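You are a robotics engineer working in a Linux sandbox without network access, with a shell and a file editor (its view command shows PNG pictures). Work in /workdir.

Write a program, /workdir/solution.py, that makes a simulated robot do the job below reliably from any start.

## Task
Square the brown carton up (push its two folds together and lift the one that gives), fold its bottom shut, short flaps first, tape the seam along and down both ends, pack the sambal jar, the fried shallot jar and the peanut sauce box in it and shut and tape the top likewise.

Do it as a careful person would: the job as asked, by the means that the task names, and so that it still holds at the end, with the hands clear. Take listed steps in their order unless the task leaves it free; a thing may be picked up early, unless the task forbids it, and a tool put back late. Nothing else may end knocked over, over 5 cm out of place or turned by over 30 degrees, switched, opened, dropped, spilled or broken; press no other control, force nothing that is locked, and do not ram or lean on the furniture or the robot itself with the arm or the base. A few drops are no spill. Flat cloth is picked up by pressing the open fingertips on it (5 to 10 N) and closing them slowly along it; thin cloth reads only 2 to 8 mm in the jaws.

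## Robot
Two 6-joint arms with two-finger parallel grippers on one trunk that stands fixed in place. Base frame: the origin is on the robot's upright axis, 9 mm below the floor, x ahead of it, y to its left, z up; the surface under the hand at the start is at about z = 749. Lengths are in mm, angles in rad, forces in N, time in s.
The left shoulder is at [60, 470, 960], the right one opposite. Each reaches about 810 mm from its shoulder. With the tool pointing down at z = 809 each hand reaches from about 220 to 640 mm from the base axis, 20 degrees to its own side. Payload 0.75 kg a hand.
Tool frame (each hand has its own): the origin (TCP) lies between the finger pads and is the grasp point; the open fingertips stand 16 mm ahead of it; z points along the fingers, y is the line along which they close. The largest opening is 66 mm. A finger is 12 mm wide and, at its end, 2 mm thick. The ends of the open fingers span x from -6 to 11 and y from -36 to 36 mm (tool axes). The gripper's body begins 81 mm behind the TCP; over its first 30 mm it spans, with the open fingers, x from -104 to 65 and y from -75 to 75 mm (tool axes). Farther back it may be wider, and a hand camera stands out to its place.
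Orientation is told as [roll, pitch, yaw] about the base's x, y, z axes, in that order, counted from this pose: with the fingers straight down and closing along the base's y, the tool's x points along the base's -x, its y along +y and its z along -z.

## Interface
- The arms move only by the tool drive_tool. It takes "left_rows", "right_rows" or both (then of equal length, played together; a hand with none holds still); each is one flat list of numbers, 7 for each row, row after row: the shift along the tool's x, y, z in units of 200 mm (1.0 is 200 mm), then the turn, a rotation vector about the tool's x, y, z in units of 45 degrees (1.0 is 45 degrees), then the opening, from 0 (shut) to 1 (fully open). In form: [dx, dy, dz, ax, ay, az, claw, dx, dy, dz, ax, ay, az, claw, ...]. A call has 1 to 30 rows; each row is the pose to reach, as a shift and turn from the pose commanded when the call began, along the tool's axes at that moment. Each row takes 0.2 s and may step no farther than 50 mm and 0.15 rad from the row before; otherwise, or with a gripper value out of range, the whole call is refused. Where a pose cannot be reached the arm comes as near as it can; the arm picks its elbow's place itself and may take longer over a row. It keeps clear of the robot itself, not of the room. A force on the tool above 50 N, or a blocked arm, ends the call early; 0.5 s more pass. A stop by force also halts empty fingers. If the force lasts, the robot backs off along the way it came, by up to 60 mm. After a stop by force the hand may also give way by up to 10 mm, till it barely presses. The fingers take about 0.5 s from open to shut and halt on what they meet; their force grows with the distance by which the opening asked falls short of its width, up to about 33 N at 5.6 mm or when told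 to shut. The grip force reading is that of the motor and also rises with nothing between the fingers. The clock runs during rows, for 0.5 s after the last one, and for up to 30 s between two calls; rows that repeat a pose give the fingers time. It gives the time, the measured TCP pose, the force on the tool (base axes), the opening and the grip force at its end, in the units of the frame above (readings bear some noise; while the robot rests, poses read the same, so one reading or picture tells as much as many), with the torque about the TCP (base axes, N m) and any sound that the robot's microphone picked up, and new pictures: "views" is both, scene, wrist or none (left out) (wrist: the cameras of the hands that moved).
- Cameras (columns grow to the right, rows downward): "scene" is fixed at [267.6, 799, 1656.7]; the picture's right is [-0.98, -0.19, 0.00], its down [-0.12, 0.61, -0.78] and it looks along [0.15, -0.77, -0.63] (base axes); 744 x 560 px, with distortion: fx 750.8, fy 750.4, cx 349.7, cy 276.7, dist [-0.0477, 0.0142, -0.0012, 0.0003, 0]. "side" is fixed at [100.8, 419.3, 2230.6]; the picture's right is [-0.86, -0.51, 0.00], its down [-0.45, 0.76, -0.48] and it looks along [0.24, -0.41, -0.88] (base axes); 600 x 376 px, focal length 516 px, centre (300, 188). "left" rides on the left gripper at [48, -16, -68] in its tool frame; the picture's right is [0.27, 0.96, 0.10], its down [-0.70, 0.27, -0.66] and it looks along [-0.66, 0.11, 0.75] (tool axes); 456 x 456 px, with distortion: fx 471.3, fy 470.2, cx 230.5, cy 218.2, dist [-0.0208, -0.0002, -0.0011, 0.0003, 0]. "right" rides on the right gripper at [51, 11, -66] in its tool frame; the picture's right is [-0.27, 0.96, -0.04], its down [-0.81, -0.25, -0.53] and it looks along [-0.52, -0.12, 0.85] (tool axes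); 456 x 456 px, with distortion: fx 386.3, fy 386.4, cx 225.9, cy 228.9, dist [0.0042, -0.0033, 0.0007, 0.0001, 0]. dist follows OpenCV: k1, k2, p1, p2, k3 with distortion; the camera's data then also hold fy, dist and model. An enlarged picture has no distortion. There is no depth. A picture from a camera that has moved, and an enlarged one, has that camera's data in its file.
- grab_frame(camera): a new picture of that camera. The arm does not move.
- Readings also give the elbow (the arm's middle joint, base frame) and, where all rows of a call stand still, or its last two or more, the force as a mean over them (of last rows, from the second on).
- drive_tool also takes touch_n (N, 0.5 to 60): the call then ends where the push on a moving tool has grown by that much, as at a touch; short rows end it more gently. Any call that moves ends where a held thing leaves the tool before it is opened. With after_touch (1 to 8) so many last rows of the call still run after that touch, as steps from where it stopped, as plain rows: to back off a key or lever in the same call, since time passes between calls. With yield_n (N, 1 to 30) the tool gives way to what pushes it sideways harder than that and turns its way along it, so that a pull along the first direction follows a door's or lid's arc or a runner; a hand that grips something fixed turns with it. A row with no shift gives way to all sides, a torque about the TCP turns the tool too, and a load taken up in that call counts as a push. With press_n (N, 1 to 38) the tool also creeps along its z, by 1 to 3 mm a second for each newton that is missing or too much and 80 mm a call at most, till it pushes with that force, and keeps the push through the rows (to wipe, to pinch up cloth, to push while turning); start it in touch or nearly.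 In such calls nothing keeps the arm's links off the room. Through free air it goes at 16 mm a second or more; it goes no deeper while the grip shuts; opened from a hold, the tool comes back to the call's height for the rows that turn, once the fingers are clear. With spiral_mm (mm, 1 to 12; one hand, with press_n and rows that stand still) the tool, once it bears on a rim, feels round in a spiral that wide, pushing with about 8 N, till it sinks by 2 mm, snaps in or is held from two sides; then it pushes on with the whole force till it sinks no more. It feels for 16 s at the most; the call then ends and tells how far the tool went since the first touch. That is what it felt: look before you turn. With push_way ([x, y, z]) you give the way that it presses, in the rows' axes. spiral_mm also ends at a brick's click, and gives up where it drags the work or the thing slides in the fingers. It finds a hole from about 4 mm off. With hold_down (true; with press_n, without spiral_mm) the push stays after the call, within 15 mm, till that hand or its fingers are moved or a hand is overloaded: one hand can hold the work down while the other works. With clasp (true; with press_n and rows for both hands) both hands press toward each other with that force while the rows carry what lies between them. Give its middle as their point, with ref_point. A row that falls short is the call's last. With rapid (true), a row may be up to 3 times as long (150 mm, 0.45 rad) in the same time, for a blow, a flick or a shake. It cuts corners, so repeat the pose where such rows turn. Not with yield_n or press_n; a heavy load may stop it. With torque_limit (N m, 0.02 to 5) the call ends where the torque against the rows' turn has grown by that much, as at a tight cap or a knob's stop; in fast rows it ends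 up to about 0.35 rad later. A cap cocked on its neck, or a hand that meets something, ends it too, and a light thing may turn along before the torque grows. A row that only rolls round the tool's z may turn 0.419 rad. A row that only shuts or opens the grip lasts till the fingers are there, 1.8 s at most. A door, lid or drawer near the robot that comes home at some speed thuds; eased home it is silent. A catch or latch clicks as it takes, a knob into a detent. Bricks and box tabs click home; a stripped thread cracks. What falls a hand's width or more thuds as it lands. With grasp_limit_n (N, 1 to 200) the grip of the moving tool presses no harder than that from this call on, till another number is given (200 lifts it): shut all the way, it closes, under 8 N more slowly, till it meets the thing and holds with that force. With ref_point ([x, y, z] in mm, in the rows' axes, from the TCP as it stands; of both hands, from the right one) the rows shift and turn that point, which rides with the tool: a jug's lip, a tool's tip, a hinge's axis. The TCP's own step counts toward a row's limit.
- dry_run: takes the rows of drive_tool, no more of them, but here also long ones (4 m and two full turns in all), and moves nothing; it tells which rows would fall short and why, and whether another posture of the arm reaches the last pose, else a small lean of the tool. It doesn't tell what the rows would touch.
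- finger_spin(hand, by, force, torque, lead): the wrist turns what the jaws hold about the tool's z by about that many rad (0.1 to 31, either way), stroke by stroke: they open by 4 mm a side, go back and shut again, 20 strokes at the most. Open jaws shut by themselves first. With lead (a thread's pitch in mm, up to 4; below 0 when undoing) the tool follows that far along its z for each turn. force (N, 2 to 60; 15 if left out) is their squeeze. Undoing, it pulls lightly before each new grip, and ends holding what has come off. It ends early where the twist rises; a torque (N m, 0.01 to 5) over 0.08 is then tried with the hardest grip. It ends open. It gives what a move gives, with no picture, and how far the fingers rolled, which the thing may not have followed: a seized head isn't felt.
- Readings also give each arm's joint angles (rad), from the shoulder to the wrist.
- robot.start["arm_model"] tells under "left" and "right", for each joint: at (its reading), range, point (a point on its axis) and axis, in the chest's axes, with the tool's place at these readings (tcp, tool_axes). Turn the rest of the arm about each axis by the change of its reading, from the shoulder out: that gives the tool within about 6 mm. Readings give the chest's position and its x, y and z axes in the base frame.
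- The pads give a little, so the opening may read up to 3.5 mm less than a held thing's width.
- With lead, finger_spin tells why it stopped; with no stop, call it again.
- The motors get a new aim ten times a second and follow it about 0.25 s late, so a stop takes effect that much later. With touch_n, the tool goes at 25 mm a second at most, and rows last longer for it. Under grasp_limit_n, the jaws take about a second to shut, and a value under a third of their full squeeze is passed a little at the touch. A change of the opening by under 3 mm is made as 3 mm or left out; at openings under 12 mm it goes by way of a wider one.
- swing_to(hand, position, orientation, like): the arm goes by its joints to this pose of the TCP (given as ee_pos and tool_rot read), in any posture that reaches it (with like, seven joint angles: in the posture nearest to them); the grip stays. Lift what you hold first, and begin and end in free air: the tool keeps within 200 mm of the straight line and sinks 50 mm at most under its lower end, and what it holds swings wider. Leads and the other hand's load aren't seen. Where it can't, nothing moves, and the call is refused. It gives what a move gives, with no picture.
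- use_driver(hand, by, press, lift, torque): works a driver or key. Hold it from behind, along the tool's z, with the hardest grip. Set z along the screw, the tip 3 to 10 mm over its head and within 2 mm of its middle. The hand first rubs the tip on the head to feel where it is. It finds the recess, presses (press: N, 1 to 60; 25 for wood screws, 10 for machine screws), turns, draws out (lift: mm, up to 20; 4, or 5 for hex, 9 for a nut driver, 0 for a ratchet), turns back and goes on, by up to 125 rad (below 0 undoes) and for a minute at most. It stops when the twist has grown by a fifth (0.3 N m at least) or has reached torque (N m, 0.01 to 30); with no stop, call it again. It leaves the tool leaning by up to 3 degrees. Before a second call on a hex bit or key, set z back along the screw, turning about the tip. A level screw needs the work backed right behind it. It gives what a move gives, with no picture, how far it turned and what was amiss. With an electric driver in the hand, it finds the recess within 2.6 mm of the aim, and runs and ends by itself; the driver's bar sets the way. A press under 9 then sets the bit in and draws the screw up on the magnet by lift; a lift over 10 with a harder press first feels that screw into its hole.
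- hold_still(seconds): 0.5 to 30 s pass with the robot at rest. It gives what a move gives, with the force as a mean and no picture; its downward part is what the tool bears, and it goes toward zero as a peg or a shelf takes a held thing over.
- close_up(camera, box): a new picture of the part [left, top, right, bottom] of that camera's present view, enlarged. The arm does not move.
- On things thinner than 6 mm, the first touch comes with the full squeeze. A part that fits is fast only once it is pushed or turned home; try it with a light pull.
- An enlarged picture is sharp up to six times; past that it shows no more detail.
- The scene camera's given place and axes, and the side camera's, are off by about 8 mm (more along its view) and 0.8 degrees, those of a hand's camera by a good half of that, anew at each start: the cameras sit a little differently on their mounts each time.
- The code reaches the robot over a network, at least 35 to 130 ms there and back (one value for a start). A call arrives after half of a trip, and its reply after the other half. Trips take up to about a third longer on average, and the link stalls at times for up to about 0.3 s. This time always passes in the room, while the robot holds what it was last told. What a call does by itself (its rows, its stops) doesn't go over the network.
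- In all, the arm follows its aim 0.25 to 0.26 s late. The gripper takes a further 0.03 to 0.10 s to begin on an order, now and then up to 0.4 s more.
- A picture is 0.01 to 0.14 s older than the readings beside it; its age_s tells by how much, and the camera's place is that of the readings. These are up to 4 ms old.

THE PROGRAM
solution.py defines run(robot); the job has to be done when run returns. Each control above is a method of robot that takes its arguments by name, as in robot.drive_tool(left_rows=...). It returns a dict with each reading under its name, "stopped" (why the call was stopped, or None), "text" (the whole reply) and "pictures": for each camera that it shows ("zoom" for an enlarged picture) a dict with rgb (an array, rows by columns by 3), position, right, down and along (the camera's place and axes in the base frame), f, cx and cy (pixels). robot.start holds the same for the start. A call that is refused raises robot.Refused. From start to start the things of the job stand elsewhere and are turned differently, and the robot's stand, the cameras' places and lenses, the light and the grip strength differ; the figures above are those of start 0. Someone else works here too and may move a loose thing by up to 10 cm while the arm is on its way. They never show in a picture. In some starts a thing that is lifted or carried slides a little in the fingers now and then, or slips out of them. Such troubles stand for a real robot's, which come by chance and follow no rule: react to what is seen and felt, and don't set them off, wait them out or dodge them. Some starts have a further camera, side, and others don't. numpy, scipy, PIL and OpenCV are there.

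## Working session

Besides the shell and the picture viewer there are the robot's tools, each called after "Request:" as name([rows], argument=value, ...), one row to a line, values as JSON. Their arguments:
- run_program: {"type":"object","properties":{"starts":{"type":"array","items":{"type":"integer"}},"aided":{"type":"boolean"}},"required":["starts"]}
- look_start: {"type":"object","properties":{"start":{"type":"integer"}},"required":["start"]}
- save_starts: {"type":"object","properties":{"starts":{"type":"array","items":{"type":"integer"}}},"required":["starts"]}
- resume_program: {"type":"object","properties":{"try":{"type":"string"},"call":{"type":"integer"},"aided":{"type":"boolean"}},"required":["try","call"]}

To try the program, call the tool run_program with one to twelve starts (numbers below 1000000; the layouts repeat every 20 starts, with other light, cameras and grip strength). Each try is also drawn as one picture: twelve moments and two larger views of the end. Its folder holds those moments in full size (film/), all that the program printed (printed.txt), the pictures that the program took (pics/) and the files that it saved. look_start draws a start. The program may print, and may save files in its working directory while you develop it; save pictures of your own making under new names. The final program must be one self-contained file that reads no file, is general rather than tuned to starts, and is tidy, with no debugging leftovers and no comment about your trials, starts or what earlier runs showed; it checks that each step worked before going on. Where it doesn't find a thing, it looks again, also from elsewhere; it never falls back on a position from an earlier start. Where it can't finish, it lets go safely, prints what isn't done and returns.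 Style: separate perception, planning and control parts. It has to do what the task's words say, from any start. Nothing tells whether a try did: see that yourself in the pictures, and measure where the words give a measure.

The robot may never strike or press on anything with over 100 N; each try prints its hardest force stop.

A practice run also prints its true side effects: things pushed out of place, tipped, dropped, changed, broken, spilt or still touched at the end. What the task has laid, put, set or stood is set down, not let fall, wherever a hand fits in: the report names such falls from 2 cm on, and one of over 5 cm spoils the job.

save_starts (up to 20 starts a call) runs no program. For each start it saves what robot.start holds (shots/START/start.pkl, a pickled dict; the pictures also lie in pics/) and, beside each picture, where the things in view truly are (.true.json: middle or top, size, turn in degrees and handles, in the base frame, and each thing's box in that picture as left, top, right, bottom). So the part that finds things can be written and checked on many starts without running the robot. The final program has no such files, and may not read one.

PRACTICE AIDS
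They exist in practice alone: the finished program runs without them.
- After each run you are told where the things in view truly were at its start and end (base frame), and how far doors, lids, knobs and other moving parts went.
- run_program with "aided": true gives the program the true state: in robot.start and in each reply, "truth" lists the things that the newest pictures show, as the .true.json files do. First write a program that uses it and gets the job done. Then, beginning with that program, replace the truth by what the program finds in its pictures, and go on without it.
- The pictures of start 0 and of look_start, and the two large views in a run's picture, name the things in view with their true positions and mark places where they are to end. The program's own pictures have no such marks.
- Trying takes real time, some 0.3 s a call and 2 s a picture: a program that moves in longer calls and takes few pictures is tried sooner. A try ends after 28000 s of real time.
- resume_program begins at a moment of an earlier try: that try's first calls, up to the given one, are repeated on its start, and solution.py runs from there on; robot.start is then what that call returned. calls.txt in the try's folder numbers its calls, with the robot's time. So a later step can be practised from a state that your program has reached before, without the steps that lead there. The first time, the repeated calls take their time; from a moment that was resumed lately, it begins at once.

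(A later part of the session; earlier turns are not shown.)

```bash
cd /workdir && cat src/c_control.py src/f_model.py src/e2x_table.py
```

```text
# ======================================================================================
# Control
# ======================================================================================

class Stopped(Trouble):
    """The robot ended a move by itself."""


@dataclass
class Drive:
    """What one arm has been told."""
    goal: np.ndarray                 # the joint readings wished for
    sent: np.ndarray                 # the pose last commanded
    claw: float = 1.
    way: np.ndarray = field(default_factory=lambda: np.zeros(6))     # each joint's last direction
    trim: np.ndarray = field(default_factory=lambda: np.zeros(6))    # learned from its lag
    push: np.ndarray = field(default_factory=lambda: np.zeros(3))    # force, in N
    point: tuple = (0, 0, FINGERTIP)                                 # where on the tool it acts
    load: tuple = (0., (0, 0, 0))
    held: np.ndarray = None          # spheres that cover what it holds, in the tool's frame
    width: float = 0.                # of what it holds


class Rig:
    """Drives both arms along joint paths, making up for their friction and sag."""

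    ROW_TIME, MAX_ROWS = .2, 30
    PRY = 14.                        # mm of opening for each rad that a bar turns between the fingers

    def __init__(self, robot):
        self.robot = robot
        self.reading, self.sounds = robot.start, ""
        self.arms = {h: Arm(h, robot.start) for h in HANDS}
        self.drives = {h: Drive(self.joints(h), self.arms[h].read_pose(self.reading), self.opening(h) / OPENING)
                       for h in HANDS}

    def joints(self, hand):
        return self.arms[hand].read_joints(self.reading)

    def tool(self, hand):
        return self.arms[hand].tool(self.joints(hand))

    def tips(self, hand):
        return apply(self.tool(hand), FINGERTIP * UP)

    def goal(self, hand):
        return self.arms[hand].tool(self.drives[hand].goal)

    def lag(self, hand):
        """How far the tool is from where it is wished."""
        return self.tips(hand) - apply(self.goal(hand), FINGERTIP * UP)

    def opening(self, hand):
        return float(np.clip(self.reading[hand + "_opening"], 0, OPENING))

    def wait(self, seconds):
        self.reading = self.robot.hold_still(seconds=seconds)

    def _command(self, hand, q):
        """The pose to command so that the joints come to read q."""
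        arm, drive = self.arms[hand], self.drives[hand]
        step = q - drive.goal
        drive.way = np.clip(drive.way + step / .002, -1, 1)
        drive.trim = drive.trim * np.exp(-np.abs(step).max() / .6)
        drive.goal = q
        torque = arm.weight_torque(q, drive.load)
        ahead = drive.way * (arm.FRICTION + arm.LOAD_FRICTION * np.abs(torque)) - arm.SAG * torque + drive.trim
        if drive.push.any():
            ahead += arm.levers(q, drive.point) @ drive.push / arm.STIFFNESS
        return arm.tool(np.clip(q + ahead, arm.low + .003, arm.high - .003), ideal=True)

    def _send(self, rows, **options):
        """Play rows of (pose, claw) for each hand, splitting steps and calls that are too long."""
        played = {h: [(self.drives[h].sent, None)] for h in rows}
        for row in zip(*rows.values()):
            last = [played[h][-1][0] for h in rows]
            parts = 1 + int(max(max(np.divide(gap(a, b), (48, .145))) for a, (b, _) in zip(last, row)))
            for hand, a, (b, claw) in zip(rows, last, row):
                played[hand] += [(blend(a, b, (i + 1) / parts), claw) for i in range(parts)]
        count = len(next(iter(played.values()))) - 1
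        for chunk in np.array_split(np.arange(1, count + 1), -(-count // self.MAX_ROWS)):
            arguments = {}
            for hand in rows:
                back, flat = inv(self.drives[hand].sent), []
                for pose, claw in (played[hand][i] for i in chunk):
                    step = back @ pose
                    flat += [*(step[:3, 3] / 200), *(logm(step[:3, :3]) / rad(45)), claw]
                    self.drives[hand].sent, self.drives[hand].claw = pose, claw
                arguments[hand + "_rows"] = [float(v) for v in flat]
            self.reading = self.robot.drive_tool(**arguments, **options)
            self.sounds += str(self.reading.get("heard") or "")
            short = [line for line in self.reading["text"].splitlines() if "out of reach" in line]
            if self.reading["stopped"] or short:
                for hand in rows:
                    self.restart(hand, known=bool(self.reading["stopped"]))
                raise Stopped(self.reading["stopped"] or short[0])

    def restart(self, hand, known=False):
        """Go on from where an arm has come to rest; unless its commanded pose is known to be that, command it anew."""
        arm, drive = self.arms[hand], self.drives[hand]
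        drive.goal, drive.sent = self.joints(hand), arm.read_pose(self.reading)
        drive.way, drive.trim, drive.push = np.zeros(6), np.zeros(6), np.zeros(3)
        if not known:
            self.swing(hand, drive.goal)

    def swing(self, hand, q):
        """Take an arm by its joints to a posture close by; tells whether the robot did."""
        drive = self.drives[hand]
        before, pose = drive.goal, self._command(hand, q)
        try:
            self.reading = self.robot.swing_to(
                hand=hand, position=pose[:3, 3].tolist(), like=np.insert(q * self.arms[hand].sign, 2, 0).tolist(),
                orientation=Rotation.from_matrix(pose[:3, :3] @ TOOL_DOWN).as_euler("xyz").tolist())
        except self.robot.Refused:
            drive.goal = before
            return False
        drive.sent = pose
        if self.reading["stopped"]:
            self.restart(hand, known=True)
            raise Stopped(self.reading["stopped"])
        return True

    def traverse(self, hand, path, speed):
        """Follow a joint path through free air. Rows cannot take the wrist through straight, so there it swings."""
        bent = np.flatnonzero(np.abs(path[:, 4]) > .16)
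        bent = np.unique(np.r_[0, bent, len(path) - 1])
        first = 0
        for a, b in itertools.pairwise(bent):
            if b > a + 1 or path[a, 4] * path[b, 4] < 0:
                if a > first:
                    self.play({hand: path[first:a + 1]}, speed)
                first = b if self.swing(hand, path[b]) else a
        if first < len(path) - 1:
            self.play({hand: path[first:]}, speed)

    def play(self, paths, speed=150., push=None, opening=None, **options):
        """Move along joint paths (of equal length if both hands move), starting and ending gently.

        On the way, the force with which a hand pushes changes to the one given for it in push,
        and the fingers go to the opening, if one is given.
        """
        effort = 0
        for hand, path in paths.items():
            poses = self.arms[hand].tool(path)
            distance, angle = gap(poses[:-1], poses[1:])
            turn = np.maximum(angle, .6 * np.abs(np.diff(path, axis=0)).max(1))
            effort = np.maximum(effort, np.maximum(distance / speed, turn / min(.65, speed / 180)))
        clock = np.r_[0, np.cumsum(effort + 1e-6)]
        forces = {h: (self.drives[h].push, (push or {}).get(h, self.drives[h].push)) for h in paths}
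        count = int(np.ceil(max(clock[-1] / self.ROW_TIME, *(norm(b - a) / 4 for a, b in forces.values())))) + 2
        pace = np.minimum(np.minimum(np.arange(1, count + 1), np.arange(count, 0, -1)), 3)
        times = np.cumsum(pace) / pace.sum() * clock[-1]
        rows = {h: [] for h in paths}
        for hand, path in paths.items():
            samples = np.array([np.interp(times, clock, column) for column in np.transpose(path)]).T
            drive = self.drives[hand]
            claws = np.interp(times, clock[[0, -1]], (drive.claw, drive.claw if opening is None else opening / OPENING))
            for q, drive.push, claw in zip(samples, np.linspace(*forces[hand], count + 1)[1:], claws):
                rows[hand].append((self._command(hand, q), claw))
        self._send(rows, **options)

    def lines(self, ways):
        """Joint paths of equal length that take each hand straight through its poses."""
        legs = {h: [self.drives[h].goal[None]] for h in ways}
        for poses in zip(*ways.values(), strict=True):
            found = [self.arms[h].follow(legs[h][-1][-1], [pose]) for h, pose in zip(ways, poses)]
            for hand, path in zip(ways, found):
                if path is None:
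                    raise Trouble(f"a way of the {hand} hand is out of its reach")
            share = np.linspace(0, 1, max(map(len, found)))[1:]
            for hand, path in zip(ways, found):
                legs[hand].append(np.array([np.interp(share, np.linspace(0, 1, len(path)), c) for c in path.T]).T)
        return {h: np.concatenate(leg) for h, leg in legs.items()}

    def move(self, ways, speed=100., settle=False, **options):
        """Take each hand straight to a pose, or through a list of poses."""
        self.play(self.lines({h: w if isinstance(w, list) else [w] for h, w in ways.items()}), speed, **options)
        if settle:
            self.settle(*ways)

    def move_by(self, hand, step, speed=100., **options):
        self.move({hand: shift(step) @ self.goal(hand)}, speed, **options)

    def press(self, forces):
        """Change the force with which hands push, where they are."""
        self.play({h: np.array([self.drives[h].goal] * 2) for h in forces}, push=forces)

    def settle(self, *hands, within=1.2):
        """In free air, work off what the joints still lag."""
        for _ in range(4):
            rows = {}
            for hand in hands:
                drive = self.drives[hand]
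                distance, angle = gap(self.tool(hand), self.goal(hand))
                if max(distance, 150 * angle) > within:
                    lag = drive.goal - self.joints(hand)
                    off = np.abs(lag) > .0012
                    drive.trim = np.clip(drive.trim + .85 * lag * off, -.05, .05)
                    drive.way = np.where(off, np.sign(lag), drive.way)
                    rows[hand] = [(self._command(hand, drive.goal), drive.claw)] * 2
            if not rows:
                return
            self._send(rows)

    def relax(self, *hands):
        self.press({hand: np.zeros(3) for hand in hands})

    def _fingers(self, hand, opening, force, rows):
        self._send({hand: [(self.drives[hand].sent, opening / OPENING)] * rows}, grasp_limit_n=force)

    def open(self, hand, opening):
        if abs(opening - self.drives[hand].claw * OPENING) > 1:
            self._fingers(hand, opening, 200, 4)

    def grip(self, hand, force=200):
        """Shut the fingers with at most a force; gives the width of what they hold."""
        self._fingers(hand, 0, force, 8)
        return self.opening(hand)

    def take(self, hand, spheres, mass, balance, point):
        """From now on a hand bears a thing: its spheres, mass, centre of mass and the point at which it pushes."""
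        drive, back = self.drives[hand], inv(self.goal(hand))
        drive.held = np.c_[apply(back, spheres[:, :3]), spheres[:, 3]]
        drive.load, drive.point, drive.width = (mass, apply(back, balance)), apply(back, point), self.opening(hand)

    def holds(self, hand):
        return self.drives[hand].held is not None and self.opening(hand) > self.drives[hand].width - 8

    def twist(self, hand):
        """How far a held thing has given way about the tool's z, as told by how far it pries the fingers apart."""
        drive, R = self.drives[hand], self.tool(hand)[:3, :3]
        mass, balance = drive.load
        moment = np.cross(drive.point, -drive.push @ R) + np.cross(balance, -9.81 * mass * UP @ R)
        return np.sign(moment[2]) * np.clip((self.opening(hand) - drive.width) / self.PRY, 0, .3)

    def release(self, hand, opening):
        drive = self.drives[hand]
        drive.held, drive.load, drive.point = None, Drive.load, Drive.point
        self.relax(hand)
        self.open(hand, opening)

# ======================================================================================
# Models of the things
# ======================================================================================

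SIDES = (X, Y, -X, -Y)                       # outward from a carton's walls; even ones are short
END = {"left": -1, "right": 1}               # the end of the carton at which each hand works
FAR, NEAR = 1, 3                             # its long sides, as it stands before the robot
UPPER, LOWER = 0, 1
JARS, BOX = ("sambal jar", "fried shallot jar"), "peanut sauce box"      # the jar with the redder lid first


@dataclass
class Carton:
    """The carton as a tube. Its frame lies in its middle, with x along its length and z along the tube.

    flaps holds how far each flap is folded in, at the +z end and at the -z end; skew is how
    far the short walls lean toward +x from the wall at -y.
    """
    pose: np.ndarray
    flaps: np.ndarray = field(default_factory=lambda: np.zeros((2, 4)))
    skew: float = 0.

    BOARD, FLAP = 3.6, 71.2
    HALF = vec(101.8, 71.8, 0)               # to the middle of the board
    HINGE = (44.2, 48.)                      # along z, for short and long flaps
    SPAN = (67.2, 97.3)                      # half of their widths
    OUTER = vec(103.6, 73.6, 50.)            # half of its size when shut
    RIM = HINGE[1] + FLAP

    @classmethod
    def lying(cls, base, skew):
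        """The tube on a long wall, given a level frame on the table under that wall's middle."""
        return cls(base @ shift(cls.OUTER[1] * UP) @ spin(0, np.pi / 2), skew=skew)

    def base(self, table):
        return planar(*self.pose[:2, 3], table, heading(self.pose[:, 0]))

    def standing(self):
        return self.pose[2, 2] > .7

    def folded(self):
        """Whether the upper short flaps lie under the long ones, which spring half open till they are taped."""
        return (self.flaps[UPPER] > rad([65, 30, 65, 30])).all()

    def shut(self, end):
        return self.flaps[end].min() > rad(80)

    def turned_over(self):
        """The same carton with its frame's z toward its other end."""
        return Carton(self.pose @ spin(0, np.pi), self.flaps[::-1, [0, 3, 2, 1]])

    def wall(self, side):
        """Frame in the middle of a wall, with x outward and z along the tube."""
        shear = np.array([[1, np.sin(self.skew), 0], [0, np.cos(self.skew), 0], [0, 0, 1]])
        foot = -self.HALF * Y
        middle = foot + shear @ (SIDES[side] * self.HALF - foot)
        return self.pose @ planar(*middle, heading(SIDES[side]) - (0 if side % 2 else self.skew))

    def flap(self, side, angle=None, end=UPPER):
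        """Frame in the middle of a flap's hinge, with x out of its outer face and z along the flap."""
        angle = self.flaps[end, side] if angle is None else angle
        return self.wall(side) @ spin(0, end * np.pi) @ shift(0, 0, self.HINGE[side % 2]) @ spin(1, -angle)

    def panels(self):
        """Its four walls and eight flaps."""
        half = self.BOARD / 2
        walls = [Box(self.wall(s), vec(half, self.HALF[1 - s % 2], self.HINGE[s % 2])) for s in range(4)]
        return walls + [Box.spanning((-half, -self.SPAN[s % 2], 0), (half, self.SPAN[s % 2], self.FLAP), self.flap(s, end=e))
                        for e in (UPPER, LOWER) for s in range(4)]

    def bounds(self):
        corners = apply(inv(self.pose), np.concatenate([panel.corners() for panel in self.panels()]))
        return Box.spanning(corners.min(0), corners.max(0), self.pose)


@dataclass
class Good:
    """A jar or box to be packed. Its frame lies under its middle, with x along a box's long side."""
    name: str
    pose: np.ndarray
    size: np.ndarray
    round: bool

    LID = .85                        # of a jar's width

    def box(self):
        return Box(self.pose @ shift(self.size[2] / 2 * UP), self.size / 2)

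    def spheres(self):
        radius = self.size[1] / 2 + 5
        ends = vec(0, 0, self.size[2] / 2 - 20) if self.round else vec(self.size[0] / 2 - 20, 0, 0)
        return np.c_[apply(self.box().pose, [-ends, ends]), [radius, radius]]


@dataclass
class Gun:
    """The tape gun. As it lies on its side, its frame is under its middle, with x from handle to head."""
    pose: np.ndarray

    ROLLER, ROLLER_RADIUS = vec(141.5, -49.5, 29), 12.
    ROLL, ROLL_RADIUS = vec(36, 9.5, 0), 54.
    TAPE = 48.                       # its width
    MASS, BALANCE = .4, vec(25, 0, 29)
    GRASP = tips_at(vec(-38, -18, 22), TOOL_DOWN)

    def boxes(self):
        spans = [((-18, -45, 0), (90, 64, 56)), ((80, -62, 0), (154, -10, 58)), ((-153, -30, 0), (-18, -6, 46))]
        return [Box.spanning(*span, self.pose) for span in spans]

    def spheres(self):
        spheres = np.r_[[(*(self.ROLL + 32 * along(a) + 29 * UP), 30) for a in np.arange(8) * np.pi / 4],
                        *[beads((135, -42, z, 20), (105, -28, z, 22), 2) for z in (14, 44)],
                        beads((-140, -18, 29, 20), (-30, -18, 29, 20), 6)]
        return np.c_[apply(self.pose, spheres[:, :3]), spheres[:, 3]]


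def inside(corner, points):
    """How far points lie inside the table's edges that meet in its near left corner."""
    return (apply(inv(corner), points)[..., :2] * [1, -1]).min(-1)


@dataclass
class Scene:
    """What is known of the table and the things on it."""
    table: float
    fixtures: list                   # boxes round what is to be left alone
    carton: Carton = None
    gun: Gun = None
    goods: dict = field(default_factory=dict)
    packed: list = field(default_factory=list)
    corner: np.ndarray = None        # frame in the table's near left corner
    gun_home: np.ndarray = None      # where the gun lay when it was first taken
    in_hand: str = None

    def loose_goods(self):
        return [good for name, good in self.goods.items() if name not in self.packed]

    def boxes(self, *but):
        but = (*but, self.in_hand)
        things = {name: [good.box()] for name, good in self.goods.items()}
        things["table"] = [Box.spanning((150, -1200, 0), (1500, 900, self.table))]
        things["carton"] = self.carton.panels() if self.carton else []
        things["gun"] = self.gun.boxes() if self.gun else []
        return self.fixtures + [box for name, boxes in things.items() if name not in but for box in boxes]

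# ======================================================================================
# Perception: the table and what else is on it
# ======================================================================================

def find_table_corner(views, places):
    """Frame in the table's near left corner, where its wood ends, given some places that are on it."""
    plan, warming = Plan(vec(places[:, 0].min() + 100, places[:, 1].max() - 150, places[0, 2]), (400, 800), 4.), 0
    for view in views:
        shown = view.shows(plan.points) & ~TRUNK.hides(plan.points, view.eye)
        warmth = cv2.GaussianBlur(plan.draw(view, view.tones(1) @ WARMTH), (0, 0), 1)
        slope = np.dstack(np.gradient(warmth)[::-1]) * cv2.erode(np.uint8(shown), np.ones((7, 7)))[..., None]
        slope = slope - cv2.GaussianBlur(slope, (0, 0), 4)
        warming = warming + np.float32(unit(slope) * np.clip((norm(slope) - .004) / .03, 0, 1)[..., None])
    points, tangents = segments([((0, 0, 0), (0, -1100, 0)), ((300, 0, 0), (0, 0, 0))], 4)

    def inward(yaw):
        return apply(spin(2, yaw), points), apply(spin(2, yaw + np.pi / 2), tangents)[:, :2]

    matches = []
    for yaw in rad(np.arange(-24, 24.1, .5)):
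        turned, cells = places @ spin(2, yaw)[:3, :3], plan.points @ spin(2, yaw)[:3, :3]
        outside = (cells[..., 0] < turned[:, 0].min() - 10) | (cells[..., 1] > turned[:, 1].max() + 35)
        matches.append(plan.match(warming * outside[..., None], inward, [yaw]))
    return max(matches, key=lambda match: match[0])[1]


def clutter_mask(view, table, known):
    """Where a view shows, apart from some known boxes, something with far more sharp edges than a table top has."""
    free = np.uint8(view.room > 3)
    for box in known:
        view.cover(free, box.corners(), np.full(8, 12.))
    scale = min(1, norm(view.eye - view.on_level(view.centre, table)) / view.focal[0] / 2.5)
    tones, free = (cv2.resize(image, None, fx=scale, fy=scale, interpolation=cv2.INTER_AREA) for image in (view.tones(.5), free))
    mask = free * (np.hypot(norm(cv2.Sobel(tones, -1, 1, 0)), norm(cv2.Sobel(tones, -1, 0, 1))) > .6)
    for operation, size in ((cv2.MORPH_CLOSE, 31), (cv2.MORPH_OPEN, 11)):
        mask = cv2.morphologyEx(mask, operation, cv2.getStructuringElement(cv2.MORPH_ELLIPSE, (size, size)))
    return cv2.resize(mask * free + 2 * (1 - free), view.room.shape[::-1], interpolation=cv2.INTER_NEAREST)


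def accord(views, points):
    """For the cells of a level grid, how alike the views look round them; they do where a surface is."""
    total, energy = 0, 0
    for view in views:
        image = sample(view.colour[..., 0], view.project(points))
        detail = np.tanh((image - cv2.GaussianBlur(image, (0, 0), 2.5)) / 20) * view.shows(points, 8)
        total, energy = total + detail, energy + detail ** 2
    return cv2.GaussianBlur(total ** 2 - energy, (0, 0), 4) / (cv2.GaussianBlur(energy, (0, 0), 4) + .2)


def find_fixtures(views, corner, known):
    """Boxes round what else stands on the table: it looks cluttered in nearly all views, and is as high as they accord."""
    table = corner[2, 3]
    points, heights = Plan(vec(520, -150, table), (300, 800), 5.).points, np.arange(10, 290, 10)
    cluttered, clear = 0, 0
    for view in views:
        looks, shown = sample(clutter_mask(view, table, known), view.project(points), cv2.INTER_NEAREST), view.shows(points)
        cluttered, clear = cluttered + (shown & (looks == 1)), clear + (shown & (looks == 0))
    foot = np.uint8((cluttered >= 2) & (cluttered > 2 * clear) & (inside(corner, points) > 20))
    foot = cv2.morphologyEx(foot, cv2.MORPH_OPEN, np.ones((7, 7))) > 0
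    tops = heights[np.argmax([accord(views, points + height * UP) for height in heights], 0)]
    boxes = []
    for rows in np.split(np.arange(len(foot)), len(foot) // 10):
        if foot[rows].any():
            cells, top = points[rows][foot[rows]], np.percentile(tops[rows][foot[rows]], 80)
            boxes.append(Box.spanning(cells.min(0) - 3, cells.max(0) + (3, 3, 1.2 * top + 15)))
    return boxes
```

```bash
cd /workdir && cat src/h2_eyes.py src/dev.py; cat ls.sh t.sh g.sh tmp/t6.py tmp/ed.py tmp/off.py tmp/t2.py
```

```text
# ======================================================================================
# Control: looking
# ======================================================================================

class Eyes:
    """Takes the cameras to where they see the things, and keeps the scene up to date."""

    def __init__(self, rig):
        self.rig, self.cameras, self.scene = rig, Cameras(rig, rig.robot.start), Scene(TABLE_HEIGHT, UNSURVEYED)
        self.last_carton, self.doubted = None, {}

    def rest(self, *hands):
        for hand in hands:
            travel(self.rig, hand, self.rig.arms[hand].joints(REST[hand]), self.scene.boxes())

    def _space(self, hand):
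        return Space(self.rig, hand, self.scene.boxes(), opening=OPENING)

    def _view_from(self, hand, posture):
        """A list with the hand's view from a posture; empty if it does not get there."""
        try:
            travel(self.rig, hand, posture, self.scene.boxes())
        except Trouble:
            return []
        self.rig.open(hand, OPENING)
        return [self.cameras.take(hand)]

    def _look(self, hand, target, ray, distance):
        posture = viewpoint(self.cameras, self._space(hand), target, ray, distance)
        return [] if posture is None else self._view_from(hand, posture)

    def _overview(self, target, radius):
        """Enlarged views from those fixed cameras that see a point."""
        cameras = self.cameras
        return [cameras.enlarge(name, target, radius) for name, wide in cameras.wide.items()
                if cameras.mask_robot(cameras.place(wide)).shows(target)]

    def _search(self, name, hand, place, find, views=()):
        """What a function finds in some views. While it finds nothing, a hand looks at a place from ever other sides."""
        outward = heading(place - self.rig.arms[hand].shoulder)
        found = find(views) if views else None
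        for turn, tilt, distance in ((0, 10, 480), (50, 35, 520), (-50, 35, 520), (0, 45, 600)):
            if found is None:
                views = self._look(hand, place, lean(along(outward + rad(turn)), rad(tilt)), distance)
                views += self._overview(place, 260)
                found = find(views) if views else None
        require(found is not None, f"the {name} is not to be seen")
        return found

    # ---- At the start

    def calibrate(self):
        """Look at the flat carton from all round till all cameras agree on it; gives those views."""
        rig, cameras, scene = self.rig, self.cameras, self.scene

        def find(views):
            return next((pose for pose in (find_blank(view, scene.table) for view in views) if pose is not None), None)

        for seed in range(4):
            self.rest(*HANDS)
            place = station(SQUARING, scene.table)[:3, 3] - 150 * Y
            pose = self._search("carton", "right", place, find, [cameras.take(name) for name in cameras.wide])
            self.rest("right")
            before, views = self._overview(pose[:3, 3], 260), []
            for hand in HANDS:
                postures = viewpoints(cameras, self._space(hand), pose[:3, 3], seed)
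                for posture in most_varied(postures, 7 + seed, rig.drives[hand].goal):
                    views += self._view_from(hand, posture)
                self.rest(hand)
            pose, good = calibrate(cameras, before + views + self._overview(pose[:3, 3], 260), pose)
            count = collections.Counter(view.camera for view in good)
            if all(count[hand] >= 5 for hand in HANDS) and all(count[name] != 1 for name in cameras.wide):
                scene.table, scene.carton = pose[2, 3], Carton.lying(pose @ shift(-Blank.OFFSET * X), Blank.SKEW)
                self.last_carton = copy.deepcopy(scene.carton)
                return good
        raise Trouble("the cameras do not agree on the flat carton")

    def survey(self):
        """Find the things, the table's edges and what else stands on it."""
        scene, around = self.scene, self.calibrate()
        views = [self.cameras.take(name) for name in self.cameras.wide]
        for hand in HANDS:
            for x, y, toward in SURVEY[hand]:
                views += self._look(hand, vec(x, y, scene.table), lean(along(rad(toward)), rad(18)), 540)
            self.rest(hand)
        self.find_goods(views)
        self.find_gun(views)
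        things = [scene.carton.base(scene.table), scene.gun.pose, *(good.pose for good in scene.goods.values())]
        scene.corner = find_table_corner(views, np.array(things)[:, :3, 3])
        known = [scene.carton.bounds(), *scene.gun.boxes(), *(good.box() for good in scene.goods.values())]
        scene.fixtures = find_fixtures(views + around, scene.corner, known)

    # ---- Finding things anew

    def _last_place(self, names):
        known = [self.scene.goods[name].pose[:3, 3] for name in names if name in self.scene.goods]
        return np.mean(known, 0) if known else vec(*GOODS_AREA[0], self.scene.table)

    def find_goods(self, views=()):
        """Find the goods that are not packed yet."""
        jars = [name for name in JARS if name not in self.scene.packed]
        if jars:
            self.find_jars(jars, views)
        if BOX not in self.scene.packed:
            self.find_box(views)

    def find_jars(self, names, views):
        scene = self.scene

        def find(views):
            jars = [jar for jar in find_jars(views, vec(*GOODS_AREA[0], scene.table), GOODS_AREA[1])
                    if scene.carton.bounds().distance(jar.box().pose[:3, 3]) > 0]
            return sorted(jars[:len(names)], key=lambda jar: -redness(views, jar)) if len(jars) >= len(names) else None

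        for name, jar in zip(names, self._search(" or the ".join(names), "left", self._last_place(names), find, views)):
            scene.goods[name] = replace(jar, name=name)

    def find_box(self, views=()):
        find = functools.partial(find_box, place=vec(*GOODS_AREA[0], self.scene.table), half=GOODS_AREA[1])
        self.scene.goods[BOX] = self._search(BOX, "left", self._last_place([BOX]), find, views)

    def find_packed(self, name):
        """Find a good in the carton, where it was set down."""
        good, others = self.scene.goods[name], self.scene.boxes("table", name)
        self.scene.goods[name] = self._search(
            name, "left", good.pose[:3, 3], lambda views: find_near(Sight(views, good.pose[:3, 3], others), good))

    def find_gun(self, views=()):
        scene, middle = self.scene, vec(*GUN_AREA[0], self.scene.table)
        find = functools.partial(find_gun, place=middle, half=GUN_AREA[1])
        scene.gun = self._search("tape gun", "right", scene.gun.pose[:3, 3] if scene.gun else middle, find, views)

    def find_carton(self):
        """Find the carton and its shape: as it is meant to be now, or as it was last seen."""
        scene = self.scene
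        middle = scene.carton.bounds().pose[:3, 3]
        for turn, tilt, distance in ((72, 42, 430), (45, 30, 520), (95, 25, 480)):
            views = [view for hand in HANDS
                     for view in self._look(hand, middle, lean(along(END[hand] * rad(turn)), rad(tilt)), distance)]
            views += self._overview(middle, 230)
            carton = views and find_carton(views, [scene.carton, self.last_carton], scene.boxes("table", "carton"))
            if carton:
                scene.carton, self.last_carton = carton, copy.deepcopy(carton)
                return
        raise Trouble("the carton is not to be seen")

    def review(self):
        self.find_carton()
        self.find_goods()
        self.find_gun()

    # ---- A last look from close by, before a hand takes hold

    def _confirm(self, name, thing, views):
        """A thing as some views have it. One that they miss is doubted, unless it has since been found in the same place."""
        found = find_near(Sight(views, thing.pose[:3, 3]), thing)
        if found is None and (name not in self.doubted or gap(self.doubted[name], thing.pose)[0] > 8):
            self.doubted[name] = thing.pose
            raise Trouble(f"the {name} is not where it was")
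        return found or thing

    def check_good(self, name, hand):
        self.scene.goods[name] = self._confirm(name, self.scene.goods[name], [self.cameras.take(hand)])
        return self.scene.goods[name]

    def check_gun(self):
        self.scene.gun = self._confirm("tape gun", self.scene.gun, [self.cameras.take("right")])
        return self.scene.gun

    def check_carton(self, *hands):
        carton = self.scene.carton
        self._confirm("carton", carton, [*map(self.cameras.take, hands), *self._overview(carton.pose[:3, 3], 230)])

    def check_hold(self):
        """The right hand's pose on the gun that hangs from it, as the left hand sees the roller."""
        view, gun = self.cameras.take("left"), Gun(self.rig.tool("right") @ inv(Gun.GRASP))
        off = find_roller(view, gun)
        if off is None:
            return Gun.GRASP
        tipped = about(Gun.GRASP[:3, 3], np.clip(-off[2] / norm(Gun.ROLLER - Gun.GRASP[:3, 3]), -.1, .1) * Y)
        return inv(shift(Gun.ROLLER + off - apply(tipped, Gun.ROLLER)) @ tipped) @ Gun.GRASP

    def check_tape(self):
        """Whether tape is seen all along the upper seam and down both ends."""
        carton = self.scene.carton
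        middle, length = carton.pose[:3, 3], carton.pose[:3, 0]
        views = [view for hand in HANDS for view in self._look(hand, middle, lean(-END[hand] * length, rad(45)), 420)]
        return np.min(tape_contrast(views, carton)) > .1

# ---------------- development helpers ----------------
import pickle, time, sys, os, builtins, traceback, io
np.set_printoptions(precision=1, suppress=True, linewidth=200)
def print(*a,f='log.txt'):
    for name in {f,'trace.txt'}:
        with open(name,'a') as o: builtins.print(*a,file=o)
def ints(v): return '('+','.join(str(int(round(x))) for x in v)+')'
class Tap:
    """wraps the robot: counts calls, keeps the truth"""
    def __init__(s,robot,n=0):
        s._r=robot; s.n=n; s.truth={}; s.start=robot.start; s.Refused=robot.Refused; s.rig=None; s.K=None; s._note(robot.start)
    def _note(s,r):
        for t in r.get('truth',[]): s.truth[t['name']]=dict(t,n=s.n)
        s.K=true_carton(s) or s.K
        odd=[l for l in r['text'].split('\n') if not l.startswith(('left_','right_','chest','time','stops so far','taken')) and 'joints allow' not in l and 'times; it has' not in l and l not in('heard: rip','heard: snap') and l]
        if odd: print('  !!',s.n,odd)
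    def __getattr__(s,name):
        f=getattr(s._r,name)
        def call(**kw):
            s.n+=1; r=f(**kw); s._note(r)
            if s.rig and name in('drive_tool','hold_still'):
                s.rig.reading=r; st=[x for x in traceback.extract_stack() if x.name in SKILLS][-1:]
                o=f'[{s.n}] '+''.join(f'{x.name[:6]}:{x.lineno} ' for x in st)+cstate(s)
                for h in HANDS:
                    if h+'_rows' in kw: o+=f" |{h[0]} e{ints(s.rig.lag(h))} p{ints(s.rig.drives[h].push)} o{s.rig.opening(h):.0f}"+(f" tw{deg(s.rig.twist(h)):.0f} F{r[h+'_finger_force']:.0f}" if s.rig.drives[h].held is not None else '')
                if s.rig.drives['right'].held is not None and len(s.rig.drives['right'].held)>5: o+=gstate(s)
                print(o,r.get('heard') or '',f='trace.txt')
            return r
        return call
SKILLS=[n for n in vars(Skills) if n not in('begin','begin_at_carton','space')]
def fresh(tap): return {k[13:]:t for k,t in tap.truth.items() if k.startswith('brown carton') and t['n']==tap.n}
def true_carton(tap):
    """Carton with z toward its top; None if too little is in view"""
    T=fresh(tap); A={k[13:]:t for k,t in tap.truth.items() if k.startswith('brown carton')}
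    ws=sorted([(t['n'],rad(90-(180-t['now'] if k=='back wall' else t['now']))) for k,t in A.items() if k.endswith('wall')]); sk=ws[-1][1] if ws else rad(88)
    sn,cs=np.sin(sk),np.cos(sk)
    loc={'front':(0,71.8),'back':(140*sn,70-140*cs-1.8),'left':(-100+70*sn-1.8*cs,70-70*cs-1.8*sn),'right':(100+70*sn+1.8*cs,70-70*cs+1.8*sn)}; P,Q=[],[]
    for k,t in T.items():
        w=k.split()
        if k=='': P.append((0,71.8,0)); Q.append(t['centre'])
        elif w[-1]=='wall': P.append((*loc[w[0]],0)); Q.append(t['centre'])
        elif w[-1]=='flap': P.append((*loc[w[0]],(48 if w[0] in('front','back') else 44.2)*(1 if w[1]=='top' else -1))); Q.append(t['pivot'])
    P,Q=np.array(P,float),np.array(Q,float)
    if len(P)<3 or np.linalg.svd(P-P.mean(0))[1][1]<15:
        c=T.get('')
        return Carton.lying(planar(*c['centre'][:2],c['centre'][2]-1.8,rad(c['yaw'])),sk) if c and c['centre'][2]-c['foot_top_z'][0]<5 else None
    R=Rotation.align_vectors(Q-Q.mean(0),P-P.mean(0))[0].as_matrix()
    fl=rad([[A.get(f'{s} {e} flap',{'now':0})['now'] for s in('right','front','left','back')] for e in('top','bottom')])
    K=Carton(frame(R,Q.mean(0)-R@P.mean(0)),fl)
    if R[2,2]<.7: K=K.turned_over(); K.skew=sk
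    return K
def cstate(tap):
    K=tap.K
    if K is None: return 'C?'
    return f'C{ints(K.pose[:3,3])} y{deg(heading(K.pose[:,0])):.0f} t{deg(np.arccos(np.clip(K.pose[2,2],-1,1))):.0f} s{deg(K.skew):.0f} f{ints(deg(K.flaps[0]))}'
def true_gun_in_hand(tap):
    g=tap.truth.get('red tape gun')
    if not g or g['n']!=tap.n: return None
    G=tap.rig.tool('right')@inv(Gun.GRASP); c=apply(inv(G),g['centre']); d=c-apply(inv(G),g['handles'][0])
    a=heading(d)-heading((93,18.5)); b=-np.arctan2(d[2],93)
    return shift(c)@spin(2,a)@spin(1,b)@shift(0,0,-29),deg([a,b])
def gstate(tap):
    K=tap.K; D=true_gun_in_hand(tap); G=tap.rig.tool('right')@inv(Gun.GRASP); V=inv(K.pose) if K else np.eye(4)
    return f' rigid{ints(apply(V@G,Gun.ROLLER))}'+(f' true{ints(apply(V@G@D[0],Gun.ROLLER))} tw{ints(D[1])}' if D else '')
def save_view(v,name,points=(),scale=1):
    im=v.rgb[...,::-1].copy()
    if len(points): im[v.room==0]=im[v.room==0]*.7+np.array([60,0,0])
    if scale!=1: im=cv2.resize(im,None,fx=scale,fy=scale,interpolation=cv2.INTER_CUBIC)
    for P,col in zip(points,((255,0,0),(0,255,0),(0,0,255))):
        for a in (v.project(P)+.5)*scale-.5:
            if np.abs(a).max()<5000: cv2.circle(im,tuple(np.round(a).astype(int)),1,col,-1)
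    cv2.imwrite(name+'.png',im)
class Pk(pickle.Pickler):
    def persistent_id(s,o):
        if isinstance(o,type) and globals().get(o.__name__) is o and o.__module__==Rig.__module__: return o.__name__
        if isinstance(o,Tap): return '*robot'
class Un(pickle.Unpickler):
    def persistent_load(s,p): return s.robot if p=='*robot' else globals()[p]
def keep(name,obj):
    with open(name+'.pkl','wb') as f: Pk(f).dump(obj)
def fetch(path,robot=None):
    u=Un(open(path,'rb')); u.robot=robot; return u.load()
GOODS=('fried shallot jar','sambal jar','peanut sauce box')
def things(tap):
    return ' '.join(f"{n.split()[-2][:4]}{ints(t['centre'])}t{t['tilt']}" for n,t in tap.truth.items() if n in GOODS+('red tape gun',))
def _vget(s): return {k:v for k,v in vars(s).items() if k not in('colour','room','cache')}|{'clear':np.packbits(s.room>0,1)}
def _vset(s,d):
    clear=np.unpackbits(d.pop('clear'),1)[:,:d['rgb'].shape[1]]; T=d['told']
    View.__init__(s,dict(rgb=d['rgb'],f=1,cx=1,cy=1,right=T[:3,0],down=T[:3,1],along=T[:3,2],position=T[:3,3]),d['camera']); vars(s).update(d); s.set_clear(clear)
View.__getstate__=_vget; View.__setstate__=_vset
#!/bin/bash
# ls.sh n [width]: logs of the last n runs
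for R in $(ls /workdir/runs | tail -$1); do echo "== $R"; grep -v "heard: snap'" /workdir/runs/$R/log.txt | cut -c1-${2:-260}; done
#!/bin/bash
# t.sh from to [width] [run]: trace lines of the last run
R=${4:-$(ls /workdir/runs | tail -1)}
awk -v a=$1 -v b=$2 'match($0,/^\[[0-9]+\]/){n=substr($0,2,RLENGTH-2)+0; if(n>=a&&n<=b)print}' /workdir/runs/$R/trace.txt | cut -c1-${3:-170}
#!/bin/bash
# g.sh from to [run]: gun trace
./t.sh $1 $2 250 $3 | grep 'run_ta.*|r' | sed -E 's/ t[0-9]+ s0//; s/run_ta:2//; s/C\([0-9,-]+\) y-?[0-9]+ //; s/f\(90,90,90,90\)//; s/ F[0-9]+//; s/\|r //; s/rigid/R/; s/true/T/' | cut -c1-130
exec(open('/workdir/tmp/t2.py').read()); ims=[]
for p in sorted(glob.glob('/workdir/runs/'+sys.argv[1]+'*/see*fixtures.pkl')):
    d=fetch(p); sc=d['scene']; t0=time.time(); V=[v for v in d['views'] if v.camera not in sys.argv]; F=find_fixtures(V,*d['more']); ims.append(planpic(V[:9],sc.table,sc.corner,F)); print(round(time.time()-t0),end=' ')
sheet(ims,min(len(ims),7))
def sub(p,a,b,n=1):
    p='/workdir/src/'+p+'.py' if '/' not in p else p; s=open(p).read(); assert s.count(a)>=1,(p,a); open(p,'w').write(s.replace(a,b) if n==0 else s.replace(a,b,n))
def cut(p,a,b,new):
    p='/workdir/src/'+p+'.py'; s=open(p).read(); i=s.index(a); j=s.index(b,i) if b else len(s); open(p,'w').write(s[:i]+new+s[j:])
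import pickle,os,numpy as np
os.makedirs('/tmp/mock',exist_ok=True); _p=print
exec(compile(open('/workdir/solution.py').read(),'/workdir/solution.py','exec')); print=lambda *a,f=0,**k:_p(*a,**k)
def load(path): return fetch('/workdir/runs/'+path)[0]
exec(open('/workdir/tmp/off.py').read()); import glob
def tgood(d,n):
    t=d['truth'][n]; return Good(n,d['off']@planar(*t['centre'][:2],t['foot_top_z'][0],rad(t['yaw'])*('box' in n)),vec(*t['size']),'jar' in n)
def tgun(d):
    t=d['truth']['red tape gun']; return Gun(d['off']@planar(*t['centre'][:2],t['foot_top_z'][0],rad(t['yaw'])))
def err(a,b,per=2*np.pi): return f"({a.pose[0,3]-b.pose[0,3]:.1f},{a.pose[1,3]-b.pose[1,3]:.1f},{deg(wrap(heading(a.pose[:,0])-heading(b.pose[:,0]),per)):.1f})"
def crop(v,things,size=300,others=()):
    W=[Wire(t) for t in things]; px=v.project(W[0].points); lo,hi=px.min(0),px.max(0); c=(lo+hi)/2; h=(hi-lo).max()*.62; k=size/(2*h)
    im=cv2.warpAffine(v.rgb[...,::-1].copy(),np.array([[k,0,size/2-k*c[0]],[0,k,size/2-k*c[1]]]),(size,size),flags=cv2.INTER_CUBIC)
    for w,col in zip(W,((255,0,0),(0,255,0))):
        for a in (v.project(w.points[w.seen(v,others)&v.shows(w.points)])-c)*k+size/2: cv2.circle(im,tuple(np.round(a).astype(int)),1,col,-1)
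    return im
def sheet(ims,cols,name='/workdir/tmp/v.png'):
    ims=ims+[0*ims[0]]*(-len(ims)%cols); cv2.imwrite(name,np.vstack([np.hstack(ims[i:i+cols]) for i in range(0,len(ims),cols)]))
def tcart(d):
    K=d['true']; K=replace(K,pose=d['off']@K.pose); b=K.base(d['scene'].table)
    return Carton.lying(b,K.skew) if K.pose[2,2]<.7 else Carton(b@shift(0,0,50 if K.pose[2,3]-b[2,3]<80 else Carton.RIM),K.flaps,K.skew)
def planpic(V,z,corner,boxes,cell=3.):
    plan=Plan(vec(500,-150,z),(350,800),cell); st=np.array([np.where(v.shows(plan.points)[...,None],plan.draw(v,v.rgb).astype(float),np.nan) for v in V])
    import warnings; warnings.simplefilter('ignore'); im=np.nan_to_num(np.nanmean(st,0)).astype(np.uint8)[...,::-1].copy()
    px=lambda P:np.int32((np.array(P)[:,:2]-plan.points[0,0,:2])/cell)
    cv2.polylines(im,[px(apply(corner,[(600,0,0),(0,0,0),(0,-1300,0)]))],False,(0,255,0))
    for b in boxes: cv2.polylines(im,[px(b.corners()[[0,2,6,4]])],True,(255,0,0)); cv2.putText(im,str(int(2*b.half[2])),tuple(px([b.pose[:3,3]])[0]),0,.4,(255,0,0))
    return im
```

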